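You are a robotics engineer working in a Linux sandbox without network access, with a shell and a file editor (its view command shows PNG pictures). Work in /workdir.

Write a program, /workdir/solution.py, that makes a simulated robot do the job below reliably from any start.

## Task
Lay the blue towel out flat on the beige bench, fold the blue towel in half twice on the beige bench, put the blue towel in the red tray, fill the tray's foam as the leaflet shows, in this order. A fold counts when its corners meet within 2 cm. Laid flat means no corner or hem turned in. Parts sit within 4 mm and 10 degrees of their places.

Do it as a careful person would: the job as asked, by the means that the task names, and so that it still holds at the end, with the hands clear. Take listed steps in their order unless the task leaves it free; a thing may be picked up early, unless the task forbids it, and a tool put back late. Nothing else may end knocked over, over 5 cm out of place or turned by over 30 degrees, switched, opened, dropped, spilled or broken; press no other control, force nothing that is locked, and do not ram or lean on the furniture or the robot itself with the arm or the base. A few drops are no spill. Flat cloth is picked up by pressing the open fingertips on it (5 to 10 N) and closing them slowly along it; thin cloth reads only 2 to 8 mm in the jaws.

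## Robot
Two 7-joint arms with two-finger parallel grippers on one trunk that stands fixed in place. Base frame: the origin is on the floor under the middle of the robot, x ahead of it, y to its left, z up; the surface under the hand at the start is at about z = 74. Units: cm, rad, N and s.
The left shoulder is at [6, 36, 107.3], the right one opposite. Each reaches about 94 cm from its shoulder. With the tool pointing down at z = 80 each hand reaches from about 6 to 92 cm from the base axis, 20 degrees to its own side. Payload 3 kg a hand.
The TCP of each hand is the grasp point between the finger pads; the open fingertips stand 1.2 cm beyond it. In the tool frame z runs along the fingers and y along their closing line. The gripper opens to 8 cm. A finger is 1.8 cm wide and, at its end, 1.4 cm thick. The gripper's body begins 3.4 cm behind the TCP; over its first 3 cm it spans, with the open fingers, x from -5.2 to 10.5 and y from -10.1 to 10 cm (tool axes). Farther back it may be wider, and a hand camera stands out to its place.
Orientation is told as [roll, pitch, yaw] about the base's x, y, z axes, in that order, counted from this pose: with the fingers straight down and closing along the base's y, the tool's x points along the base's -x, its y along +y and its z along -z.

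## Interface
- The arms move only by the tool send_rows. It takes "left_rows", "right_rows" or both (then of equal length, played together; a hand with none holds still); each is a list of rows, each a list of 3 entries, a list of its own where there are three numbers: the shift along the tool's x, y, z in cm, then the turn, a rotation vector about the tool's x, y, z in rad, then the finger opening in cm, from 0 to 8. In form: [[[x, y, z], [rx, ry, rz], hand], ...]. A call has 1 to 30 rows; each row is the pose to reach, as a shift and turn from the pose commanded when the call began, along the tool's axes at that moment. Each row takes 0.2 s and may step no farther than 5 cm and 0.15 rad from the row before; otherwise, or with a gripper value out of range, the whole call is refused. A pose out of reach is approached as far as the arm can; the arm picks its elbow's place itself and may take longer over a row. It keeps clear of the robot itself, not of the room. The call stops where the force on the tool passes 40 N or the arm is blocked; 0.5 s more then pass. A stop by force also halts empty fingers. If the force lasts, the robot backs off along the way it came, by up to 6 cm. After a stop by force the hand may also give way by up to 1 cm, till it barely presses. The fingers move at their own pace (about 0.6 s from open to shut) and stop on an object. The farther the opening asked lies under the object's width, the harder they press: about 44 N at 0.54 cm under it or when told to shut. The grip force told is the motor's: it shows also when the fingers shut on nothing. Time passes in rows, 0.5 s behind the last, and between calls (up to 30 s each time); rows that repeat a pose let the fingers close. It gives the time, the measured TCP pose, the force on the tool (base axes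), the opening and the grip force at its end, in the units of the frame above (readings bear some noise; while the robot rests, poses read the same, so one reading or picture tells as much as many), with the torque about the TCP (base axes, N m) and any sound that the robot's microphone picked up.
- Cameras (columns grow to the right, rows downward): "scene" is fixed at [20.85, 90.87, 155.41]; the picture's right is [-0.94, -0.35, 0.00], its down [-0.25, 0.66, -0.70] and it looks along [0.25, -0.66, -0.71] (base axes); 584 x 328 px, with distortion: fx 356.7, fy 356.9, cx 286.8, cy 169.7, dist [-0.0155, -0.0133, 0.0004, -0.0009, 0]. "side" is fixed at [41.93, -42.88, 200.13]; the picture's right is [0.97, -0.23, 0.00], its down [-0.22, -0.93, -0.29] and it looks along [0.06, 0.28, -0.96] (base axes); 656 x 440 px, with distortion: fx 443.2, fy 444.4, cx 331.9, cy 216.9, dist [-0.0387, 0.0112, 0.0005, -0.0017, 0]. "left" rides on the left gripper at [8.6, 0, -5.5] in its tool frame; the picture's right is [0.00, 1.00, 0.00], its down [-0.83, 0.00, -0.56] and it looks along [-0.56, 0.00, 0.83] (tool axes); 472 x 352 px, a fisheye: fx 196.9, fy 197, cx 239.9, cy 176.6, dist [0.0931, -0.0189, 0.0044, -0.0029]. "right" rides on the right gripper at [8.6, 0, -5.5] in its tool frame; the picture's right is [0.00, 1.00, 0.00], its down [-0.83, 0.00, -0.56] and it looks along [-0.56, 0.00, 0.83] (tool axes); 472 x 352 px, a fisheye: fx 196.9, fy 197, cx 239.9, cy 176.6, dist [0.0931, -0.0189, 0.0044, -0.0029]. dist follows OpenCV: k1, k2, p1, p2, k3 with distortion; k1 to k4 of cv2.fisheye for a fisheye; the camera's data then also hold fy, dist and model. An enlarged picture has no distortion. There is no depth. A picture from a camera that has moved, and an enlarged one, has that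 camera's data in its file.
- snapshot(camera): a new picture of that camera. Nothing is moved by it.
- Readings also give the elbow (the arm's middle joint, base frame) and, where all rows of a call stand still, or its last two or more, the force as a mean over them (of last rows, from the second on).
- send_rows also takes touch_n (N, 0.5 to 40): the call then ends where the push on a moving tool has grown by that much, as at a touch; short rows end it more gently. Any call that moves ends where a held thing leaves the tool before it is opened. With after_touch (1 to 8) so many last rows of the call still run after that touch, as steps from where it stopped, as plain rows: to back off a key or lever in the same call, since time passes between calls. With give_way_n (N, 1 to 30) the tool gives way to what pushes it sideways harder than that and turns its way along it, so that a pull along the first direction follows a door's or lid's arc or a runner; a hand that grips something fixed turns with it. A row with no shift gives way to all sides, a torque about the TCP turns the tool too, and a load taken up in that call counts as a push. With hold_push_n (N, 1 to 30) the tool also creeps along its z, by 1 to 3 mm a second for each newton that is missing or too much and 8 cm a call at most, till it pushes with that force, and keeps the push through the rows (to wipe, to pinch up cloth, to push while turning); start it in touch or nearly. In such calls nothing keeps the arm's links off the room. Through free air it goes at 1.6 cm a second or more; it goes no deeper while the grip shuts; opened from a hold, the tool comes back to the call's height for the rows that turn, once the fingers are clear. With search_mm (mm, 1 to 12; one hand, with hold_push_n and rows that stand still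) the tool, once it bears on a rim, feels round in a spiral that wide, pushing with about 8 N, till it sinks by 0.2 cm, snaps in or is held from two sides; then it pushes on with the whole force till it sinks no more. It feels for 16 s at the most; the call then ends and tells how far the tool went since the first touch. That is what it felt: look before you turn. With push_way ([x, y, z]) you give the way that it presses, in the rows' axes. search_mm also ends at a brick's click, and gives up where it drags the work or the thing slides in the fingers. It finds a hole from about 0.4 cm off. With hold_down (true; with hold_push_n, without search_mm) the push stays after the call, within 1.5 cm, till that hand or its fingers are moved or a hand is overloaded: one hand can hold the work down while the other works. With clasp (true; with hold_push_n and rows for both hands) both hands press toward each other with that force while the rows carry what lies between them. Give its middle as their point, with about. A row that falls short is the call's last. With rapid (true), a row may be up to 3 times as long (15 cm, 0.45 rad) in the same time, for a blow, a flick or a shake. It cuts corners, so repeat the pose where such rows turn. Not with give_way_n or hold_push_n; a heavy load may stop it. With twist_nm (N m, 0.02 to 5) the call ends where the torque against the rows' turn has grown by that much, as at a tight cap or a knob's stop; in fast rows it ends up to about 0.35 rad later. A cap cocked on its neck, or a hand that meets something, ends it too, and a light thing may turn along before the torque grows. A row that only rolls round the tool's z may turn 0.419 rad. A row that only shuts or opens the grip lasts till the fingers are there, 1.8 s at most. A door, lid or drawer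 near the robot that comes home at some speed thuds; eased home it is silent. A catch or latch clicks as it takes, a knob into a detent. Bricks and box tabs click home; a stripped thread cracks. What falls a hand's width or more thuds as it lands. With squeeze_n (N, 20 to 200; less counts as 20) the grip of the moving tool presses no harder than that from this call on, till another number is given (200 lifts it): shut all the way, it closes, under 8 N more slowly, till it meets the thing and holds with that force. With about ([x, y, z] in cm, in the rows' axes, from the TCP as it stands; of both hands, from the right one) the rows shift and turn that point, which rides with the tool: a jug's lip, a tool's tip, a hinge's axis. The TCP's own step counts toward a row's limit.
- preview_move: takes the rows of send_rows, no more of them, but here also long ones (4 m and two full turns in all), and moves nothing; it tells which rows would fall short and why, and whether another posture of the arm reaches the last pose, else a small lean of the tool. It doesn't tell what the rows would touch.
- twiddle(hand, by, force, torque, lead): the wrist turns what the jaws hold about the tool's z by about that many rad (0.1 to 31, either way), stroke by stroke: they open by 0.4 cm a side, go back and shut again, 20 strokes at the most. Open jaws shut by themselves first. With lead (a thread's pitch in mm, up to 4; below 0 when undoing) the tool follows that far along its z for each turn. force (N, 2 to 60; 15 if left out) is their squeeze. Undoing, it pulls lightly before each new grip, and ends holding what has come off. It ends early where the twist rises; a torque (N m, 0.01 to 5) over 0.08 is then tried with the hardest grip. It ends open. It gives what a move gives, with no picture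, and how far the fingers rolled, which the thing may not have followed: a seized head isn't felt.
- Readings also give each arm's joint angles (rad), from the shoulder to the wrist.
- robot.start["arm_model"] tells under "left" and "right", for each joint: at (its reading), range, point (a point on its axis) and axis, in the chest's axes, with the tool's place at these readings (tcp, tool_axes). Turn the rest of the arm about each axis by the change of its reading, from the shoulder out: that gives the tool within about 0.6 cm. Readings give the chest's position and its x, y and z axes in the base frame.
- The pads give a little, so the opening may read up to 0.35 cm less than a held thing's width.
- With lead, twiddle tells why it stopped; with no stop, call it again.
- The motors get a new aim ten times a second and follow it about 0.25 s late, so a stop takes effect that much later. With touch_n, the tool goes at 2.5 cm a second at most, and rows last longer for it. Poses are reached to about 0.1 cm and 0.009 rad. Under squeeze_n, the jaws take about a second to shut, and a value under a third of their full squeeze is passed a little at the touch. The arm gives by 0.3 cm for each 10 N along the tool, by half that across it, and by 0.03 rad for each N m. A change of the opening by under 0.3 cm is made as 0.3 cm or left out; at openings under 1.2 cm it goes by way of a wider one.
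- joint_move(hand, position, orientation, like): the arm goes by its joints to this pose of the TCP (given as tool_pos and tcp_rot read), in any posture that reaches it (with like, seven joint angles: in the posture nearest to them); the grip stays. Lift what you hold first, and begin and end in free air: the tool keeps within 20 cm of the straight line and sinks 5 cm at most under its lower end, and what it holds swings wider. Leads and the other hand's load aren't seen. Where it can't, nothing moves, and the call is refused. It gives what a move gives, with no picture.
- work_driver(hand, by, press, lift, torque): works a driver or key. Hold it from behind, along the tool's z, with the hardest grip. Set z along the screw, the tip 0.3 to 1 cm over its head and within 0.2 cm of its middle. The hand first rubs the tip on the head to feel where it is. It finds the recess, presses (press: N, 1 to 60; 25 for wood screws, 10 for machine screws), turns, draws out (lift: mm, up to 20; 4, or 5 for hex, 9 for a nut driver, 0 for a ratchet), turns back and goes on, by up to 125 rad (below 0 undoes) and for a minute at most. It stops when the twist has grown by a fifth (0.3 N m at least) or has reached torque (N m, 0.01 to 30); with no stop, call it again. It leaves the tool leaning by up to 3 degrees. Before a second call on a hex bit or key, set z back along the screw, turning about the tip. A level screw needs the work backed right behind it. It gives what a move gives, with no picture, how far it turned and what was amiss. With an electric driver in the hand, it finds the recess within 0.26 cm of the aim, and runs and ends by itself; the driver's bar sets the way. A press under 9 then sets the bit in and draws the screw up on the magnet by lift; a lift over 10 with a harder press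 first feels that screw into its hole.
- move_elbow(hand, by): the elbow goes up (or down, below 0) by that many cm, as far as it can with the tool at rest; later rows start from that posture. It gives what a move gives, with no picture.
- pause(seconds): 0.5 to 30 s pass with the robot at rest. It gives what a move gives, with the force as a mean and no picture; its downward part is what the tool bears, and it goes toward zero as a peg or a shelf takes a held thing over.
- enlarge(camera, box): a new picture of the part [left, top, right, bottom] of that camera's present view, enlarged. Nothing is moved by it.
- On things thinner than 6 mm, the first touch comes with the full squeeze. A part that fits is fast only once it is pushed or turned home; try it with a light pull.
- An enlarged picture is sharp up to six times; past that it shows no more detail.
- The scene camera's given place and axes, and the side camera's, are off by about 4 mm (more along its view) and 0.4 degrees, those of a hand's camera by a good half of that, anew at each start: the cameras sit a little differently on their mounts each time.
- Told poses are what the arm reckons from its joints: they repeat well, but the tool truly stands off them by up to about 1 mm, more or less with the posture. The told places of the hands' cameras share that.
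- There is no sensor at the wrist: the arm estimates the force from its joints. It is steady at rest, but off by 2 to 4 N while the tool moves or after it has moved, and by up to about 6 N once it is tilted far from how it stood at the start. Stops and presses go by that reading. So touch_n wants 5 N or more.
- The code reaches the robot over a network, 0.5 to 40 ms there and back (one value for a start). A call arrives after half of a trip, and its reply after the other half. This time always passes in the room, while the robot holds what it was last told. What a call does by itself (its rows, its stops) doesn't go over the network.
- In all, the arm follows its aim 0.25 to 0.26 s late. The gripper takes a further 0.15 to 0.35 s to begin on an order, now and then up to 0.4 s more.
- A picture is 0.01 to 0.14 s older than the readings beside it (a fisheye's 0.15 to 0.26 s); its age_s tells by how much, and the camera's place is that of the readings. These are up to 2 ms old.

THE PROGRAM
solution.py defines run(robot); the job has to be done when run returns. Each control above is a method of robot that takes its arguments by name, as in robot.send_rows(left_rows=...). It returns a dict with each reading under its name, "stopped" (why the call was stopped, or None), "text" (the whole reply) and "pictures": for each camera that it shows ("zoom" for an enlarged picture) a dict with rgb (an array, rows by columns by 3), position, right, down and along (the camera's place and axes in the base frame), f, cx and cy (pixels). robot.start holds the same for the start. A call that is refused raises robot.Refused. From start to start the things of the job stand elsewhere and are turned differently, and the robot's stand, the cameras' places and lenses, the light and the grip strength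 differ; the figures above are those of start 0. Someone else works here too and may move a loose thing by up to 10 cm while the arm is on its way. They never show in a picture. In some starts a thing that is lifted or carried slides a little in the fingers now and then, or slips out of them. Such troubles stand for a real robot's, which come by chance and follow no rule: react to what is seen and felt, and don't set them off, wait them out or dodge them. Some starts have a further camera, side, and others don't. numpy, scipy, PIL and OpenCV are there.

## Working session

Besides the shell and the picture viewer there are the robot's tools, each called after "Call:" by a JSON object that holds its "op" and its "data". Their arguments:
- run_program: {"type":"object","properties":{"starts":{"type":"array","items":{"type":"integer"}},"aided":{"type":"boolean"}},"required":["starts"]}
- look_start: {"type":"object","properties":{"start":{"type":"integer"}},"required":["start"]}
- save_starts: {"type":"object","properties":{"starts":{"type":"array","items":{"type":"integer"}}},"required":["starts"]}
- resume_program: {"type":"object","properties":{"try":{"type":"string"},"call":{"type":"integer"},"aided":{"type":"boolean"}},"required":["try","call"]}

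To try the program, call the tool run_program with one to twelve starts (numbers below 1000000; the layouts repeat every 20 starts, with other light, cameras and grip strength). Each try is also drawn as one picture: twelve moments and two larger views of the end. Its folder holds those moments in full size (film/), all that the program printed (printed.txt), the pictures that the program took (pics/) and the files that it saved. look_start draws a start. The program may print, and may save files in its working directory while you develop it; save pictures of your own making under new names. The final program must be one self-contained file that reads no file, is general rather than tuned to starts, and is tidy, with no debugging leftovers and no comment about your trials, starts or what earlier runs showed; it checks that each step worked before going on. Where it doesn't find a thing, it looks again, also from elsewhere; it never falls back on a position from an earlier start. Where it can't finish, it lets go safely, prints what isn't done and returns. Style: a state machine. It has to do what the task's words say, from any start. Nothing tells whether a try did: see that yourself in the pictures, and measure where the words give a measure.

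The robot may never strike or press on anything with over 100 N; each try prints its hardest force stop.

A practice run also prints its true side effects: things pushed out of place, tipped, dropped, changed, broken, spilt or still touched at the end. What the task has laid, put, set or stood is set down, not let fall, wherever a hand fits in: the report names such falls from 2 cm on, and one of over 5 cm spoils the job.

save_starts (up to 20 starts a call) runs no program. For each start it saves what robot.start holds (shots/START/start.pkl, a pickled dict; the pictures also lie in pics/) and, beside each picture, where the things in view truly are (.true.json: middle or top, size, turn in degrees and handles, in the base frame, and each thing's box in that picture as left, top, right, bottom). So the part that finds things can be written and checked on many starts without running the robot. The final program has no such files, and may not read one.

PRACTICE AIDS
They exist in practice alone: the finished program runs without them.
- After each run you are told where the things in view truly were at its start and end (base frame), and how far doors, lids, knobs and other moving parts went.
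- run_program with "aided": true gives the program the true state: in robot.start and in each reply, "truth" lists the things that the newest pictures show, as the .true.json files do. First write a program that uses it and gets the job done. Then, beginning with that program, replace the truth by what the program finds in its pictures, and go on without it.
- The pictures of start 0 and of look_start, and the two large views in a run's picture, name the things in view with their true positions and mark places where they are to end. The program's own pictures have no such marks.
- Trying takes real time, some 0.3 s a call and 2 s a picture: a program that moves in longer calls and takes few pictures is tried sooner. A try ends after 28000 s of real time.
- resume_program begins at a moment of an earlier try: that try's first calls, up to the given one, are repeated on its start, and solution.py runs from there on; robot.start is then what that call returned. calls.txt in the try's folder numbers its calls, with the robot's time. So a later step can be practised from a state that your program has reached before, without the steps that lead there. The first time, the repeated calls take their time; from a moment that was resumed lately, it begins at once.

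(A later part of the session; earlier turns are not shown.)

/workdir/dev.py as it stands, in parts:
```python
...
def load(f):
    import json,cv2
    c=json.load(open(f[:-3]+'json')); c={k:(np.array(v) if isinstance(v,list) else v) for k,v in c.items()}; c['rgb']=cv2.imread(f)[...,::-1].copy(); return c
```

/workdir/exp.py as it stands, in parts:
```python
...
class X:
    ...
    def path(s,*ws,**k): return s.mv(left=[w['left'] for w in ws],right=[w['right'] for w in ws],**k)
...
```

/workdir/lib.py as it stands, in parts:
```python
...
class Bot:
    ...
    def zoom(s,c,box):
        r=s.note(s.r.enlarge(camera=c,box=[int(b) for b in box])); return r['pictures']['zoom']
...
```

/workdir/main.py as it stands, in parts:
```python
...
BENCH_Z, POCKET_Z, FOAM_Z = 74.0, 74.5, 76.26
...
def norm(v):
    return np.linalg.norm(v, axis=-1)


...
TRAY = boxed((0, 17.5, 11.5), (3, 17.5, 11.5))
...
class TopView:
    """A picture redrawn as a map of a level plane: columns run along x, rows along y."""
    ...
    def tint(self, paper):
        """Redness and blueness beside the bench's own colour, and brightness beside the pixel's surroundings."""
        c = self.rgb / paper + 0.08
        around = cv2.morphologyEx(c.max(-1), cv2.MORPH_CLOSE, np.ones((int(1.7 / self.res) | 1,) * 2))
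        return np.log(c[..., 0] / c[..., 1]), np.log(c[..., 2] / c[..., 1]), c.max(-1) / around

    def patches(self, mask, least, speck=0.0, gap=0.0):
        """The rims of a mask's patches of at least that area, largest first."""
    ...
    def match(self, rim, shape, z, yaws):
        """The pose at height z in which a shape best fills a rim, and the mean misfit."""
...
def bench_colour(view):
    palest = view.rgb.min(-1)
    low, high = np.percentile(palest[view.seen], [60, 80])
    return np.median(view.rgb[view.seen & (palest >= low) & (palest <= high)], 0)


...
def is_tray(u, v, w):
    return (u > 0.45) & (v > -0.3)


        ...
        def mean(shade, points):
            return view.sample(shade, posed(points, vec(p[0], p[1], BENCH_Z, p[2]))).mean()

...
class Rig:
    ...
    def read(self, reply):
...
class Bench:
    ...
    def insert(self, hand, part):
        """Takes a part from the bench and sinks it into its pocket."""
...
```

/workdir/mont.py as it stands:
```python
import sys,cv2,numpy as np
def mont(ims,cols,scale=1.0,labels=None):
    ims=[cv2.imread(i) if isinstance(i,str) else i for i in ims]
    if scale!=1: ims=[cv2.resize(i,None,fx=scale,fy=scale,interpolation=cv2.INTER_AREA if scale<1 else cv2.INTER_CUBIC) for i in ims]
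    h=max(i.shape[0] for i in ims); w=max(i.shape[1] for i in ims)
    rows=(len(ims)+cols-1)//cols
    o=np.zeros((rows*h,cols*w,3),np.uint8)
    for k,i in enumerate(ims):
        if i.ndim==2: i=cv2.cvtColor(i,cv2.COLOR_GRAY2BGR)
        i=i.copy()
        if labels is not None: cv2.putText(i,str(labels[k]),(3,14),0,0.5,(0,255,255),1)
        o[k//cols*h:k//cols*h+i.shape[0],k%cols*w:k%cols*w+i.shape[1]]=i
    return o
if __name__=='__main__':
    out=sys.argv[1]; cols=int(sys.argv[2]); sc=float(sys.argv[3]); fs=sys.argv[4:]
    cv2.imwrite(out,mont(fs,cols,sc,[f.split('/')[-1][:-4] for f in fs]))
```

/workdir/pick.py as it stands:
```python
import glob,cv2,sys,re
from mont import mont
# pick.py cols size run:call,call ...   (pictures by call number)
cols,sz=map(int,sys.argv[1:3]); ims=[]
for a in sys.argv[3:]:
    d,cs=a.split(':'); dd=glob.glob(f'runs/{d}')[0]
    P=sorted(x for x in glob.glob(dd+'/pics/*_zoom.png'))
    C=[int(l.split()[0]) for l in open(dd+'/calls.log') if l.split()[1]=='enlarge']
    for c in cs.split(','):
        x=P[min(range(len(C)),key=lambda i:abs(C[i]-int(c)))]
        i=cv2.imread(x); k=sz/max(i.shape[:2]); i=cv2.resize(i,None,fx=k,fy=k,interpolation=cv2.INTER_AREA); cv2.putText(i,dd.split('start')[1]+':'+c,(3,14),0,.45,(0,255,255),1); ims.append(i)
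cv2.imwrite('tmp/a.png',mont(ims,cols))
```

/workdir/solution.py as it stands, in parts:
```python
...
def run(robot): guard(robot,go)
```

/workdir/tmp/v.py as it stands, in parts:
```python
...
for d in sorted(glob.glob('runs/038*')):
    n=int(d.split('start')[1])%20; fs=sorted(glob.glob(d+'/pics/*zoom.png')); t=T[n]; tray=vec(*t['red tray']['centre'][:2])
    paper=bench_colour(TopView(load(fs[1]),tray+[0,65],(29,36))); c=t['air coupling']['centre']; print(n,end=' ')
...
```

View /workdir/tmp/a.png

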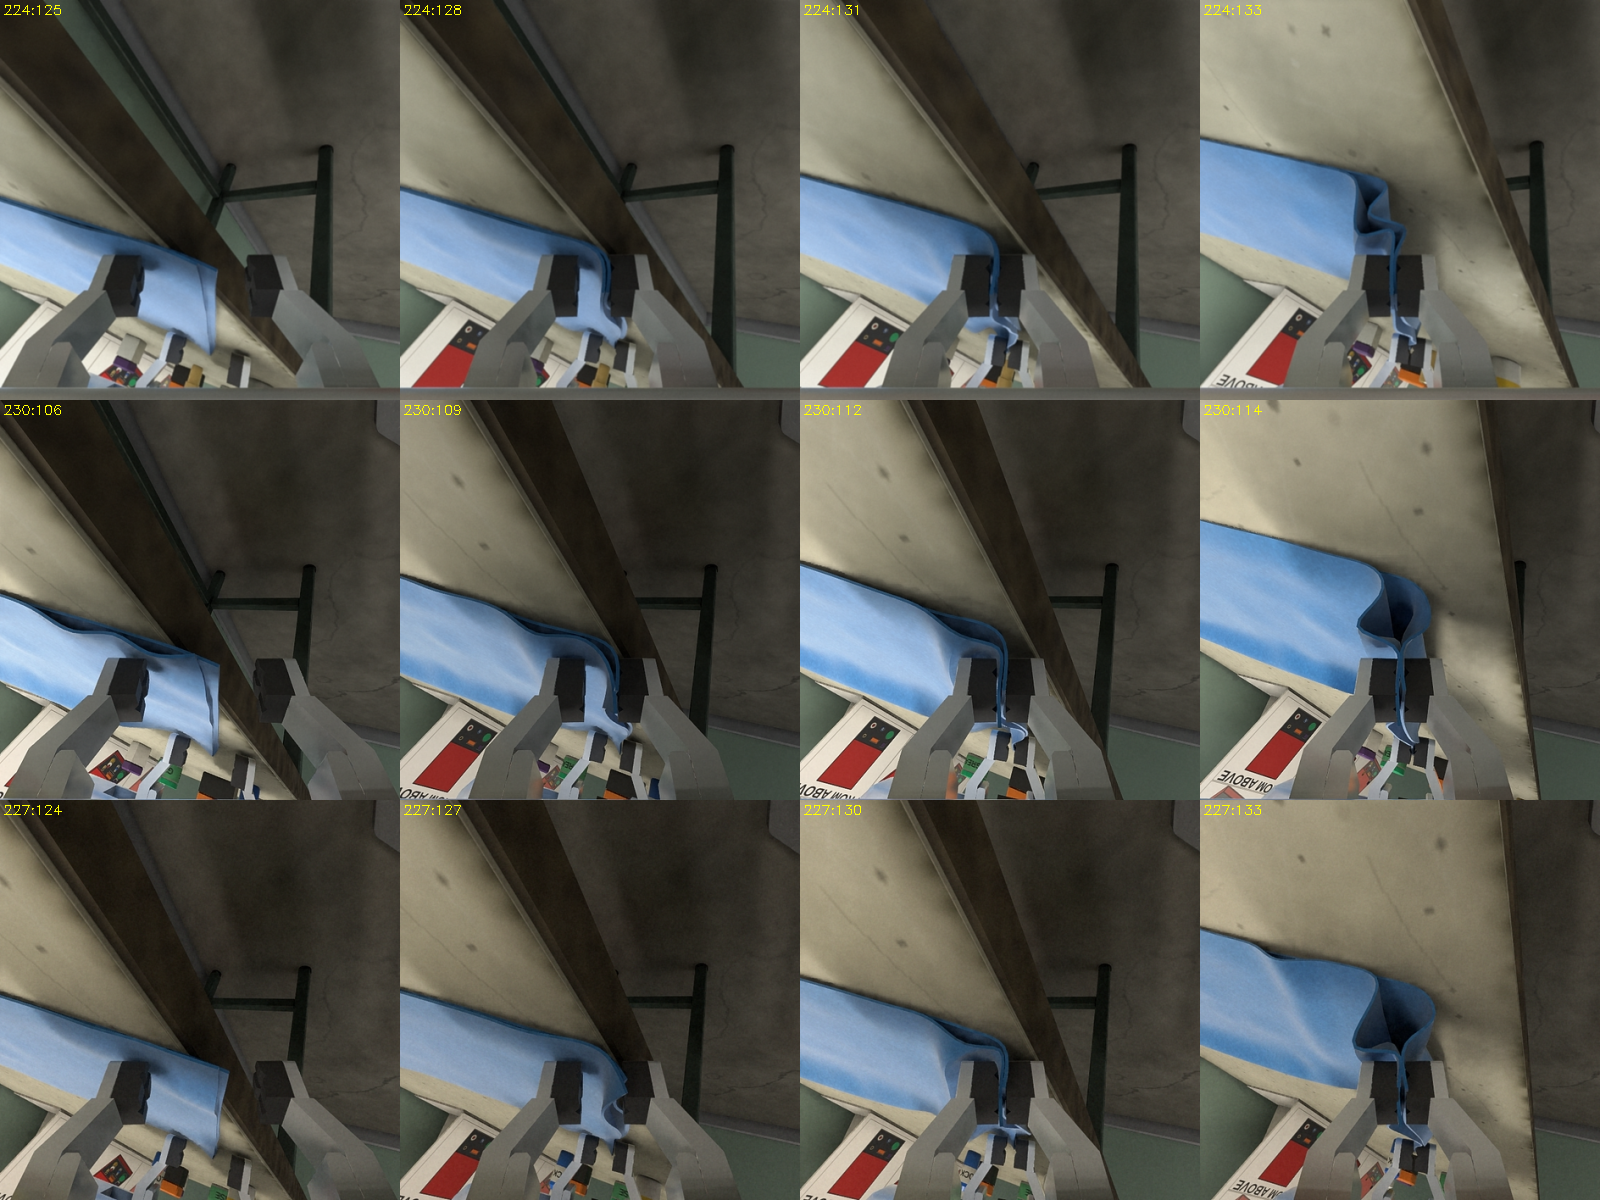

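```bash
cd /workdir; cat > tmp/t2.py <<'EOF'
import glob,re,numpy as np
np.set_printoptions(precision=1,suppress=True,linewidth=200)
def C(l): return np.array([[float(x) for x in m.split()] for m in re.findall(r'\(([-\d. ]+)\)',l)[-4:]])
rows=[]
for f in sorted(glob.glob('/workdir/runs/0[67]*/log.txt')):
    L=open(f).read().split('\n'); a=None
    for i,l in enumerate(L):
        if l.startswith('[look'): a=C(l)
        if l.startswith('  jut') and a is not None and len(a)==4:
            jut=float(l.split()[1]); pr=''; b=None; m2=''
            for k in L[i+1:i+30]:
                if k.startswith('  press') and not pr: pr=k[8:32]
                if k.startswith('[lifted]') and b is None: b=C(k)
                if k.startswith('[look'): m2=k.split()[-1]; break
            if b is None or len(b)!=4: continue
            B=np.argsort(a[:,0])[2:]; A=np.argsort(a[:,0])[:2]
            rows.append((jut,f.split('/')[3],a[A,0].mean(),np.linalg.norm((b-a)[B,:2],axis=1).max(),np.ptp(b[A,2]),np.linalg.norm(a[B[0],:2]-a[B[1],:2]),np.linalg.norm(b[B[0],:2]-b[B[1],:2]),pr,m2))
for r in sorted(rows): print('jut %.2f %s x %.1f shift %.1f dz %.1f B %.1f>%.1f %s %s'%r)
EOF
python tmp/t2.py
```

```text
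jut 1.45 073_start227 x -2.4 shift 2.0 dz 1.0 B 0.3>1.9 [(0.27, 10), (0.21, 9)][ 2.7
jut 1.49 061_start171 x -2.4 shift 2.1 dz 1.1 B 0.3>1.2 [(0.21, 6), (0.21, 8)] l 1.6
jut 1.62 061_start173 x -2.5 shift 1.2 dz 0.9 B 0.5>1.0 [(0.25, 5), (0.24, 5)] l 2.9
jut 1.62 071_start217 x -2.4 shift 1.8 dz 0.6 B 0.4>1.5 [(0.23, 6), (0.19, 8)][p 3.7
jut 1.65 061_start179 x -2.5 shift 0.7 dz 0.7 B 1.1>0.9 [(0.26, 8), (0.22, 7)] l 1.6
jut 1.65 069_start211 x -2.5 shift 2.8 dz 0.7 B 0.7>3.1 [(0.26, 8), (0.22, 8)][p 3.2
jut 1.71 069_start201 x -2.5 shift 0.3 dz 0.4 B 0.6>0.3 [(0.32, 8), (0.24, 8)][p 1.3
jut 1.71 071_start207 x -2.5 shift 1.1 dz 0.9 B 0.3>0.7 [(0.23, 10), (0.23, 5)][ 3.6
jut 1.72 069_start200 x -2.3 shift 0.6 dz 0.7 B 1.4>1.4 [(0.27, 8), (0.2, 11)][p 1.8
jut 1.74 061_start165 x -2.6 shift 1.4 dz 0.9 B 0.2>1.4 [(0.28, 9), (0.25, 7)] l 1.7
jut 1.74 073_start230 x -2.5 shift 2.6 dz 0.9 B 0.5>1.9 [(0.29, 5), (0.21, 10)][ 3.1
jut 1.75 066_start195 x -2.5 shift 0.6 dz 0.5 B 0.4>0.3 [(0.3, 7), (0.19, 8)][pi 1.7
jut 1.75 071_start202 x -2.2 shift 0.4 dz 1.5 B 0.7>1.0 [(0.26, 9), (0.2, 9)][pi 6.4
jut 1.75 073_start221 x -2.8 shift 0.2 dz 0.0 B 0.3>0.4 [(0.31, 8), (0.27, 8)][p 1.8
jut 1.80 069_start204 x -2.8 shift 1.5 dz 1.0 B 0.5>1.0 [(0.28, 8), (0.23, 4)][p 1.3
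jut 1.82 072_start217 x -2.5 shift 1.0 dz 0.9 B 0.6>1.2 [(0.23, 5), (0.24, 4)][p 2.5
jut 1.83 061_start178 x -2.5 shift 0.7 dz 0.1 B 0.9>1.2 [(0.26, 9), (0.23, 5)] l 1.4
jut 1.85 069_start207 x -2.7 shift 1.0 dz 0.8 B 0.2>0.7 [(0.24, 8), (0.27, 5)][p 1.4
jut 1.90 071_start204 x -2.8 shift 0.7 dz 0.7 B 0.4>0.5 [(0.28, 10), (0.21, 6)][ 7.2
jut 1.91 072_start207 x -2.7 shift 1.6 dz 1.0 B 0.2>1.5 [(0.26, 7), (0.23, 9)][p 4.9
jut 1.92 071_start219 x -2.7 shift 2.1 dz 1.8 B 0.2>2.1 [(0.23, 6), (0.22, 7)][p 6.1
jut 1.93 069_start203 x -2.4 shift 0.5 dz 0.1 B 0.7>1.1 [(0.32, 5), (0.23, 5)][p 1.5
jut 1.93 073_start225 x -2.9 shift 1.7 dz 0.7 B 0.5>1.6 [(0.27, 10), (0.21, 7)][ 1.6
jut 1.97 071_start204 x -2.6 shift 0.7 dz 0.6 B 0.7>0.6 [(0.32, 9), (0.21, 6)][p 6.4
jut 2.05 069_start205 x -2.8 shift 0.1 dz 0.1 B 0.4>0.3 [(0.25, 12), (0.22, 5)][ 1.1
jut 2.09 072_start202 x -2.6 shift 1.3 dz 0.7 B 0.4>1.3 [(0.27, 8), (0.25, 5)][p 6.0
jut 2.10 071_start219 x -2.7 shift 1.5 dz 1.5 B 0.7>1.7 [(0.28, 6), (0.22, 9)][p 4.2
jut 2.13 066_start183 x -2.5 shift 0.9 dz 0.2 B 1.2>1.2 [(0.2, 8), (0.26, 8)][pi 0.8
jut 2.14 061_start164 x -3.0 shift 1.0 dz 0.6 B 0.4>0.4 [(0.23, 7), (0.19, 10)]  1.3
jut 2.16 073_start224 x -2.7 shift 0.7 dz 0.1 B 0.7>0.1 [(0.25, 9), (0.26, 7)][p 1.3
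jut 2.20 069_start202 x -2.8 shift 0.1 dz 0.0 B 0.6>0.7 [(0.3, 9), (0.16, 4)][pi 1.5
jut 2.22 069_start210 x -2.9 shift 0.3 dz 0.1 B 0.4>0.4 [(0.25, 8), (0.23, 6)][p 1.3
jut 2.30 069_start208 x -2.7 shift 0.2 dz 0.1 B 3.5>3.4 [(0.3, 6), (0.24, 9)][pi 3.6
jut 2.43 071_start202 x -3.1 shift 1.3 dz 1.6 B 0.8>2.0 [(0.27, 6), (0.23, 6)][p 2.5
jut 2.44 069_start209 x -3.0 shift 1.0 dz 0.0 B 1.0>0.4 [(0.22, 7), (0.19, 6)][p 1.2
jut 2.45 069_start200 x -3.2 shift 0.2 dz 3.7 B 0.1>0.2 [(0.26, 7), (0.18, 13)][ 0.5
jut 2.59 069_start206 x -1.5 shift 0.3 dz 0.2 B 0.3>0.4 [(0.27, 8), (0.21, 11)][ 4.5
```

```bash
cd /workdir; for s in 205 209 210 204; do awk '/>> stow/{f=1} f' runs/069_start$s/log.txt | grep -E 'pinned|narrow|shut|lifted\]' | head -4 | sed 's/ *!!.*\[/[/' | cut -c1-170; done; python - <<'EOF'
import re,subprocess
a=[]
for s in (205,209,210,204):
    t=open(f'/workdir/runs/069_start{s}/log.txt').read(); t=t[t.index('>> stow'):]
    a.append(f'069_start{s}:'+','.join(re.search(r'\[%s\] #(\d+)'%k,t)[1] for k in('pinned','narrow','shut','lifted')))
subprocess.run(['python','pick.py','4','400',*a])
EOF
```

```text
  press [(0.27, 8), (0.26, 9)][pinned] #160 t288/1021 (27.8 5.0 1.1) (28.8 4.8 0.1) (28.8 4.5 0.2) (27.8 4.7 0.9) 0.27 top 1.6 MEET 1.2
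[narrow] #164 t294/1069 (27.3 4.9 1.1) (28.9 4.8 0.1) (29.0 4.5 0.2) (27.3 4.7 0.9) 0.26 top 2.1 MEET 1.7
[shut] #167 t301/1120 (27.8 4.9 1.1) (29.2 4.7 0.1) (29.3 4.4 0.2) (27.6 4.7 1.0) 0.25 top 2.3 MEET 1.7
[lifted] #170 t304/1149 (28.3 4.8 1.1) (29.8 4.6 0.1) (29.9 4.3 0.2) (28.2 4.6 0.9) 0.22 top 4.8 MEET 1.7
  press [(0.17, 9), (0.26, 7)][pinned] #131 t232/887 (26.9 3.0 1.2) (27.6 2.5 0.1) (27.8 2.1 0.2) (27.2 2.2 1.0) 0.27 top 1.7 MEET 1.2
[narrow] #136 t240/956 (26.5 2.5 1.3) (27.8 2.4 0.1) (27.9 2.1 0.2) (27.4 2.2 1.0) 0.25 top 2.0 MEET 1.5
[shut] #139 t243/979 (26.5 2.4 1.2) (28.8 2.4 0.1) (29.0 2.1 0.2) (28.5 2.3 1.2) 0.25 top 2.5 MEET 2.4
[lifted] #141 t244/993 (26.8 2.1 1.1) (29.0 2.2 0.1) (29.2 1.9 0.2) (28.8 2.1 1.1) 0.22 top 4.9 MEET 2.4
  press [(0.27, 9), (0.26, 7)][pinned] #142 t254/915 (27.8 3.0 1.2) (28.5 2.4 0.1) (28.8 2.2 0.2) (27.4 2.4 1.2) 0.27 top 1.6 MEET 1.3
[narrow] #146 t262/978 (27.4 2.9 1.2) (28.6 2.4 0.1) (29.0 2.2 0.2) (27.9 2.7 1.2) 0.25 top 1.8 MEET 1.7
[shut] #149 t265/1004 (27.0 2.6 0.8) (29.1 2.4 0.1) (29.5 2.2 0.2) (28.3 2.8 1.5) 0.25 top 2.1 MEET 2.5
[lifted] #151 t266/1017 (27.6 2.5 0.8) (29.8 2.2 0.1) (30.0 2.1 0.2) (29.0 2.7 1.5) 0.22 top 4.7 MEET 2.4
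  press [(0.31, 7), (0.25, 11)][pinned] #149 t271/967 (25.0 8.5 1.1) (26.1 8.0 0.1) (25.2 7.6 0.3) (25.6 7.9 1.2) 0.27 top 2.1 MEET 1.2
[narrow] #153 t278/1024 (24.8 8.3 1.1) (26.5 7.9 0.1) (25.8 7.5 0.3) (26.2 7.8 1.1) 0.25 top 1.9 MEET 1.7
[shut] #156 t281/1044 (24.8 8.1 1.0) (27.0 7.7 0.1) (26.3 7.2 0.3) (26.6 7.6 1.3) 0.25 top 2.3 MEET 2.1
[lifted] #159 t283/1060 (25.0 8.0 1.0) (27.0 7.6 0.1) (26.5 7.1 0.3) (26.8 7.5 1.3) 0.21 top 4.8 MEET 2.1
```

View /workdir/tmp/a.png

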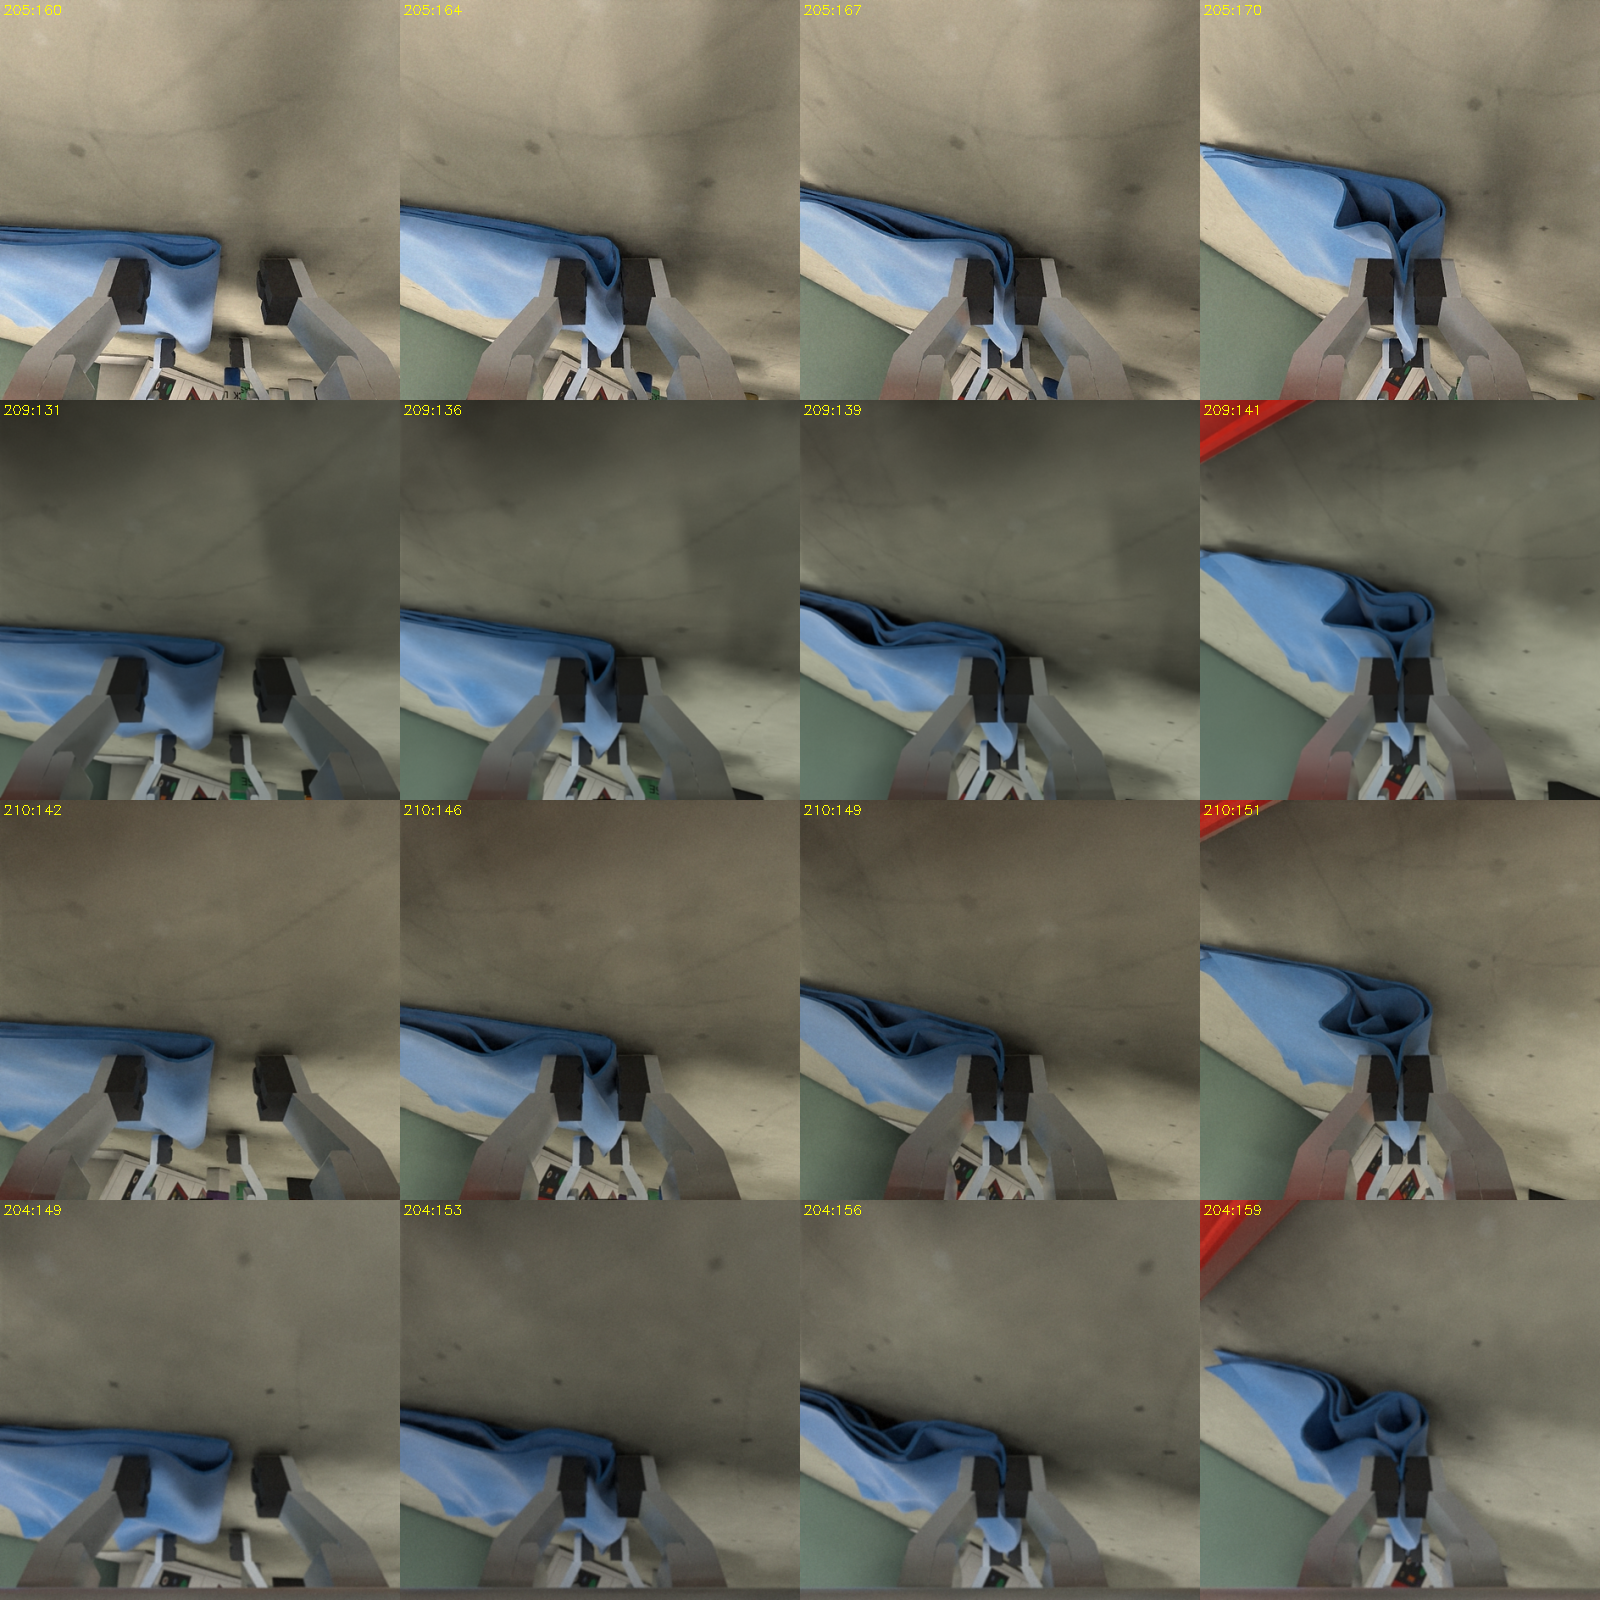

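```bash
cd /workdir; cat src/1_see.py; ls runs/073_start229/pics | head; head -15 runs/073_start229/calls.log | cut -c1-200; python pick.py 3 500 073_start229:5,7,9
```

```text
# ---------------------------------------------------------------- seeing

def project(cam, points):
    """Pixels of base-frame points in a picture."""
    d = np.asarray(points, float) - cam["position"]
    x, y, z = d @ cam["right"], d @ cam["down"], d @ cam["along"]
    if cam.get("model") == "fisheye":
        r = np.hypot(x, y) + 1e-9
        t = np.arctan2(r, z)
        scale = t * np.polyval([*cam["dist"][3::-1], 1], t * t) / r
    else:
        scale = 1 / np.maximum(z, 1e-3)
    return np.stack([cam["f"] * x * scale + cam["cx"], cam.get("fy", cam["f"]) * y * scale + cam["cy"]], -1)


class TopView:
    """A picture redrawn as a map of a level plane: columns run along x, rows along y."""

    def __init__(self, cam, centre, half, z=BENCH_Z, res=0.1):
        half = np.broadcast_to(half, 2)
        self.eye, self.origin, self.z, self.res = vec(*cam["position"]), vec(*centre[:2]) - half, z, res
        self.xy = np.stack(np.meshgrid(*(o + np.arange(0, 2 * h, res) for o, h in zip(self.origin, half))), -1)
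        uv = project(cam, np.dstack([self.xy, np.full(self.xy.shape[:2], z)])).astype(np.float32)
        self.seen = ((uv > 0) & (uv < np.array(cam["rgb"].shape[1::-1]) - 1)).all(-1)
        smooth = cv2.GaussianBlur(cam["rgb"].astype(np.float32), (0, 0), 0.8)
        self.rgb = cv2.remap(smooth, uv[..., 0], uv[..., 1], cv2.INTER_LINEAR)

    def place(self, pixels):
        return self.origin + np.asarray(pixels, float) * self.res

    def cast(self, points):
        """Where points in space show on the map."""
        d = np.asarray(points, float) - self.eye
        return self.eye[:2] + d[..., :2] * (self.z - self.eye[2]) / np.minimum(d[..., 2:], -1.0)

    def sample(self, image, points):
        pixels = (self.cast(points) - self.origin) / self.res
        return map_coordinates(image, [pixels[..., 1], pixels[..., 0]], order=1, mode="nearest")

    def silhouette(self, points, margin=0.0):
        pixels = np.clip((self.cast(points) - self.origin) / self.res, -9999, 9999).astype(np.int32)
        mask, hull = np.zeros(self.seen.shape, np.uint8), cv2.convexHull(pixels)
        cv2.fillConvexPoly(mask, hull, 1)
        cv2.polylines(mask, [hull], True, 1, 1 + int(2 * margin / self.res))
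        return mask > 0

    def tint(self, paper):
        """Redness and blueness beside the bench's own colour, and brightness beside the pixel's surroundings."""
        c = self.rgb / paper + 0.08
        around = cv2.morphologyEx(c.max(-1), cv2.MORPH_CLOSE, np.ones((int(1.7 / self.res) | 1,) * 2))
        return np.log(c[..., 0] / c[..., 1]), np.log(c[..., 2] / c[..., 1]), c.max(-1) / around

    def patches(self, mask, least, speck=0.0, gap=0.0):
        """The rims of a mask's patches of at least that area, largest first."""
        mask = (mask & self.seen).astype(np.uint8)
        for operation, size in ((cv2.MORPH_OPEN, speck), (cv2.MORPH_CLOSE, gap)):
            kernel = cv2.getStructuringElement(cv2.MORPH_ELLIPSE, (int(size / self.res) | 1,) * 2)
            mask = cv2.morphologyEx(mask, operation, kernel)
        rims = sorted(cv2.findContours(mask, cv2.RETR_LIST, cv2.CHAIN_APPROX_NONE)[0], key=cv2.contourArea)
        return [self.place(rim[:, 0]) for rim in rims[::-1] if cv2.contourArea(rim) * self.res ** 2 > least]

    def match(self, rim, shape, z, yaws):
        """The pose at height z in which a shape best fills a rim, and the mean misfit."""
        reach = (rim @ COMPASS).max(0) + self.res / 2
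        level = z + shape[:, 2].mean()
        scale = (self.eye[2] - level) / (self.eye[2] - self.z)
        guess = self.eye[:2] + (rim.mean(0) - self.eye[:2]) * scale

        def misfit(p):
            return ((self.cast(posed(shape, vec(p[0], p[1], z, p[2]))) @ COMPASS).max(0) - reach) * scale

        yaw = min(yaws, key=lambda a: misfit([*guess, a]).std())
        fit = least_squares(lambda p: np.r_[misfit(p), 0.02 * (p[2] - yaw)], [*guess, yaw],
                            loss="soft_l1", f_scale=0.05, max_nfev=30)
        return vec(fit.x[0], fit.x[1], z, fit.x[2]), np.abs(fit.fun).mean()


def bench_colour(view):
    palest = view.rgb.min(-1)
    low, high = np.percentile(palest[view.seen], [60, 80])
    return np.median(view.rgb[view.seen & (palest >= low) & (palest <= high)], 0)


def is_towel(u, v, w):
    return (u < -0.25) & (v > 0.22)


def is_tray(u, v, w):
    return (u > 0.45) & (v > -0.3)


def is_brass(u, v, w):
    """Brass, or the glare on it."""
    return (u > -0.08) & (u < 0.3) & ((v < -0.11) | (np.abs(v - 0.1) < 0.055)) & (w > 0.7)


def is_white(u, v, w):
    return np.hypot(u, v - 0.07) < 0.17


# a ring that tells a part from a speck on the bench or a shadow on the towel
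PROOFS = {COUPLING: (turned((4.2, 0.85)), is_brass), LOCK: (turned((5.4, 0.45)), is_white)}


# the colour of a fallen part and the stretches of its length that have it
PAINT = {part: (part.colour, [(part.marker[:, 2].min(), part.height)]) for part in (OIL, BITS, PLUGS)}
PAINT[LOCK] = LOCK.colour, [(0, 2.1), (4.05, 4.9)]
PAINT[COUPLING] = lambda u, v, w: (u > 0.04) & (u < 0.35) & (v < -0.15), [(0, 4.2)]


def rises(view, shade, lines, across):
    """How much a shade rises across each of the lines."""
    rise = view.sample(shade, lines + across) - view.sample(shade, lines - across)
    return 0.7 * np.median(rise, -1) + 0.3 * rise.mean(-1)


def find_edge(view, paper, farthest, depth, ys):
    """The x of the bench's front edge."""
    shade, xs = np.clip((view.rgb / paper).max(-1), 0.5, 1.0), farthest - np.arange(0, depth, 0.05)
    return xs[rises(view, shade, grid(xs, ys, [BENCH_Z])[:, :, 0], vec(0.2, 0, 0)).argmax()]


def find_bench(view, paper, tray):
    """The bench's front edge, its left end and the pose of the leaflet's lower right corner."""
    edge = find_edge(view, paper, tray[0] - 16, 15, tray[1] + np.arange(45, 75))
    shade, ys = np.clip((view.rgb / paper).max(-1), 0.57, 1.0), tray[1] + np.arange(60, 105, 0.1)
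    lines = grid(edge + np.arange(2, 22), ys, [BENCH_Z])[:, :, 0].swapaxes(0, 1)
    end = ys[rises(view, shade, lines, vec(0, -0.4, 0)).argmax()]
    v = view.tint(paper)[1]
    shade = np.clip(v, 0, 0.07) * (v < 0.2)
    feet = grid(edge + np.arange(20, 44, 0.2), [end - 25], [BENCH_Z], np.arange(-0.25, 0.25, 0.01)).reshape(-1, 4)
    line = np.outer(np.arange(-15, 10, 0.5), [0, 1, 0])
    foot = feet[rises(view, shade, np.array([posed(line, f) for f in feet]), vec(0.35, 0, 0)).argmax()]
    margin = posed(grid([0.6], np.arange(0, -36, -0.2), [0])[0, :, 0], foot)
    corner = margin[np.cumsum(view.sample(shade, margin) - 0.035).argmax()]
    return edge, end, vec(corner[0] - 0.6, corner[1], BENCH_Z, foot[3])


def find_parts(view, paper, hidden, floors):
    """Poses of the upright parts that a view shows; floors gives the height to look for each at."""
    tint, found, hidden = view.tint(paper), {}, hidden.copy()
    for part in sorted(floors, key=lambda p: (p is COUPLING, p is not OIL)):
        yaws = np.arange(0, part.period, 0.26) if part.period else [0.0]
        rims = view.patches(part.colour(*tint) & ~hidden, 0.6, speck=0.25, gap=0.1 if part is COUPLING else 0.4)
        fits = [view.match(rim, part.marker, floors[part], yaws) for rim in rims if np.ptp(rim, axis=0).max() < 12]
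        if part in PROOFS:
            ring, colour = PROOFS[part]
            fits = [fit for fit in fits if colour(*(view.sample(c, posed(ring, fit[0])) for c in tint)).mean() > 0.6]
        pose, misfit = min(fits, key=lambda fit: fit[1], default=(None, np.inf))
        if misfit < 0.1 + 0.004 * (view.eye[2] - BENCH_Z):
            found[part] = pose
            hidden |= view.silhouette(posed(part.body, pose), 0.3)
        globals().get('DBG', lambda *a: 0)(part, pose, misfit)
    return found


def fallen_pattern(part):
    """Points on a fallen part's painted stretches, on the rest of its upper side, and just round it."""
    heights, radius = np.unique(part.body[:, 2]), part.width() / 2
    along, across = grid(np.arange(0.15, part.height, 0.2), np.linspace(-0.85, 0.85, 5)).reshape(-1, 2).T
    half = np.interp(along, heights, [part.body[part.body[:, 2] == z, 0].max() for z in heights])
    top = np.c_[along, across * half, radius + (radius + 0 * half if part.period else half * np.sqrt(1 - across ** 2))]
    painted = np.any([(low < along) & (along < high) for low, high in PAINT[part][1]], 0)
    ends, sides = (along < 0.2) | (along == along.max()), np.abs(across) > 0.8
    ring = np.r_[top[ends] + np.outer(np.sign(along[ends] - 1), [0.4, 0, 0]), top[sides] * [1, 1 / 0.85, 1] + np.outer(across[sides], [0, 0.25, 0])]
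    return top[painted], top[~painted], ring


def find_fallen(view, paper, hidden, part):
    """The pose of the foot of a part that lies on its side, and how well it fits the view (1 at best)."""
    tint, (paint, rest, ring) = view.tint(paper), fallen_pattern(part)
    coloured = PAINT[part][0](*tint) & ~hidden
    plain = np.clip((np.abs(tint[1] + 0.02) - 0.035) / 0.04, 0, 1) * ~coloured
    colour, other = (cv2.GaussianBlur(shade.astype(np.float32), (0, 0), 0.12 / view.res) for shade in (coloured, plain))

    def misfit(p):
        def mean(shade, points):
            return view.sample(shade, posed(points, vec(p[0], p[1], BENCH_Z, p[2]))).mean()

        return mean(colour, ring) - mean(colour, paint) * (0.6 + 0.4 * mean(other, rest) - mean(colour, rest) if len(rest) else 1)

    guesses = []
    for rim in view.patches(coloured, 1.5, speck=0.25)[:3]:
        middle = view.eye[:2] + (rim.mean(0) - view.eye[:2]) * (view.eye[2] - BENCH_Z - part.width()) / (view.eye[2] - view.z)
        guesses += [vec(*(middle - towards(yaw) * np.mean(PAINT[part][1][0])), yaw) for yaw in np.arange(24) * np.pi / 12]
    fits = [minimize(misfit, p, method="Nelder-Mead", options={"initial_simplex": p + np.diag([0, 0.3, 0.3, 0.1])[:, 1:], "maxfev": 90})
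            for p in sorted(guesses, key=misfit)[:6]]
    best = min(fits, key=lambda fit: fit.fun, default=None)
    return (vec(best.x[0], best.x[1], BENCH_Z, wrap(best.x[2])), -best.fun) if best else (None, 0.0)


def pocket_distance(part, xy, tray):
    """Signed distance of level points from a pocket's wall."""
    pocket = pocket_of(part, tray)
    along = towards(pocket[3])
    offsets = (xy - pocket[:2]) @ np.array([along, perp(along)]).T
    return box_distance(offsets, part.hole) if part.period else norm(offsets) - part.hole[0]


def pocket_rays(view, tray, parts):
    """For each empty pocket in view, the sight lines that graze what shows of its yellow floor."""
    yellow = view.rgb[..., :2].min(-1) - view.rgb[..., 2]
    rays = {}
    for part in parts:
        near = (pocket_distance(part, view.xy, tray) < 0.8) & view.seen
        floor = yellow[near & (yellow > 12)]
        if floor.size * view.res ** 2 > 0.4:
            for rim in view.patches(near & (yellow > 0.45 * np.median(floor)), 0.3)[:1]:
                rays[part] = np.c_[rim, np.full(len(rim), view.z)][::2] - view.eye
    return rays


def pocket_misfit(eye, rays, tray):
    """How far such sight lines miss their pocket's rim or the foot of its wall."""
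    return np.concatenate([np.maximum(*(pocket_distance(part, (eye + r * (z - eye[2]) / r[:, 2:])[:, :2], tray)
                                        for z in (FOAM_Z, POCKET_Z))) for part, r in rays.items()])
000_left.json
000_left.png
000_right.json
000_right.png
000_scene.json
000_scene.png
000_side.json
000_side.png
004_right.json
004_right.png
1 send_rows  t1.0 |l2 [59.43,32.13,112.05] [0.0,-0.0,0.0] w8.0 F[0.1,-0.6,-0.8] q[0.1,-0.1,0.0,2.0,0.0,1.2,0.1] |r2 [48.89,-22.13,111.96] [0.0,0.0,0.0] w8.0 F[1.6,-0.2,0.8] q[0.1,-0.3,0.2,2.3,0.1,1.2,
2 send_rows  t2.1 |l3 [54.47,42.02,118.2] [-0.0,0.3,-0.0] w8.0 F[-0.1,1.6,3.4] q[-0.0,-0.0,-0.1,1.8,-0.0,1.7,-0.1]
3 send_rows  t3.4 |r4 [54.5,-12.01,118.26] [0.0,0.3,-0.0] w8.0 F[0.6,-0.2,1.6] q[0.2,0.1,0.2,1.6,0.1,1.7,0.4]
4 snapshot camera=right
5 send_rows  t5.4 |r7 [52.6,-31.32,112.31] [0.0,0.3,0.0] w8.0 F[-1.2,-1.6,1.2] q[0.0,-0.1,0.1,2.0,0.0,1.5,0.1]
6 enlarge camera=right box=[133,13,345,248]
7 send_rows  t7.2 |r5 [61.12,-25.86,112.34] [0.0,0.3,0.0] w8.0 F[1.2,-0.4,1.9] q[0.1,0.2,0.1,1.6,0.0,1.6,0.2]
8 enlarge camera=right box=[105,3,311,238]
9 send_rows  t9.1 |r6 [60.97,-41.89,112.31] [0.0,0.3,0.0] w8.0 F[1.7,0.4,0.8] q[-0.1,0.2,-0.0,1.7,-0.0,1.6,-0.1]
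10 enlarge camera=right box=[167,3,373,238]
11 send_rows  t10.3 |l3 [54.49,42.08,118.23] [0.0,0.3,0.0] w8.0 F[0.0,-0.3,1.4] q[-0.0,-0.0,-0.1,1.8,-0.0,1.7,-0.1]
12 send_rows  t11.0 |l1 [54.49,42.08,118.23] [0.0,0.3,0.0] w8.0 F[0.0,-0.4,1.3] q[-0.0,-0.0,-0.1,1.8,-0.0,1.7,-0.1]
13 send_rows  t12.1 |r3 [60.98,-41.89,112.3] [0.0,0.3,0.0] w8.0 F[0.8,0.1,0.4] q[-0.1,0.2,-0.0,1.7,-0.0,1.6,-0.1]
14 send_rows  t12.8 |r1 [60.98,-41.89,112.3] [0.0,0.3,0.0] w8.0 F[0.9,0.0,0.3] q[-0.1,0.2,-0.0,1.7,-0.0,1.6,-0.1]
15 send_rows  t13.8 |l2 [54.48,42.07,112.06] [0.0,0.3,0.0] w8.0 F[-1.3,1.0,3.6] q[-0.0,-0.0,-0.1,1.9,-0.0,1.5,-0.1] |r2 [61.0,-41.89,111.92] [0.0,0.3,0.0] w8.0 F[1.4,-0.6,1.1] q[-0.1,0.2,-0.0,1.7,-0.0
```

View /workdir/tmp/a.png

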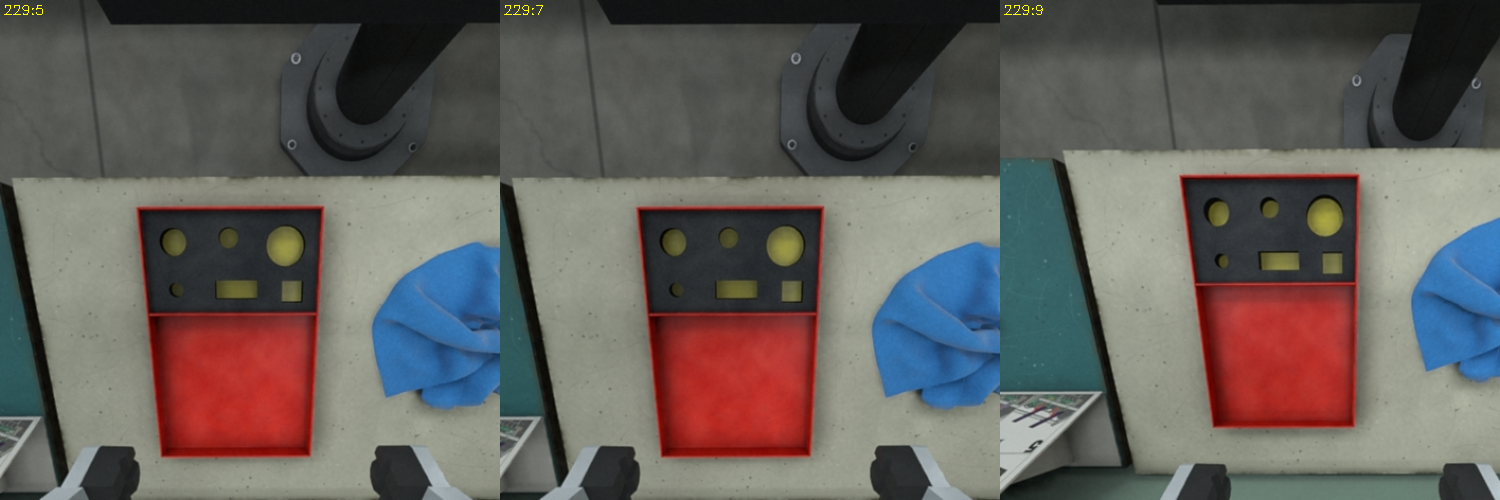

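```bash
cd /workdir; cat > tmp/t.py <<'EOF'
import sys; sys.path.insert(0,'/workdir')
from main import *
from dev import load
import glob
np.set_printoptions(precision=2,suppress=True,linewidth=200)
d='runs/073_start229/pics/'
print(sorted(glob.glob(d+'*png'))[:9])
v=TopView(load(d+'004_right.png'),(55,-10),(32,50),76,0.2); paper=bench_colour(v); print(paper)
f=sorted(glob.glob(d+'*zoom.png'))[0]
w=TopView(load(f),(56,-34),(30,26),77); t=w.tint(paper); m=is_tray(*t)
print(bench_colour(w))
for rim in w.patches(m,250,gap=1.5): print(w.match(rim,TRAY,BENCH_Z,np.arange(-.6,.61,.1)))
cv2.imwrite('tmp/a.png',np.hstack([w.rgb[...,::-1],np.dstack([m*255]*3),np.dstack([np.clip(t[0]*200,0,255)]*3)]))
EOF
python tmp/t.py
```

```text
['runs/073_start229/pics/000_left.png', 'runs/073_start229/pics/000_right.png', 'runs/073_start229/pics/000_scene.png', 'runs/073_start229/pics/000_side.png', 'runs/073_start229/pics/004_right.png', 'runs/073_start229/pics/007_zoom.png', 'runs/073_start229/pics/009_zoom.png', 'runs/073_start229/pics/011_zoom.png', 'runs/073_start229/pics/021_right.png']
[129.47 132.33 118.26]
[139.91 143.07 129.24]
(array([ 56.53, -33.94,  74.  ,  -0.  ]), 0.5434170829585143)
(array([ 45.58, -33.97,  74.  , -14.14]), 7.950236637203122)[ WARN:0@0.953] global loadsave.cpp:1063 imwrite_ Unsupported depth image for selected encoder is fallbacked to CV_8U.
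```

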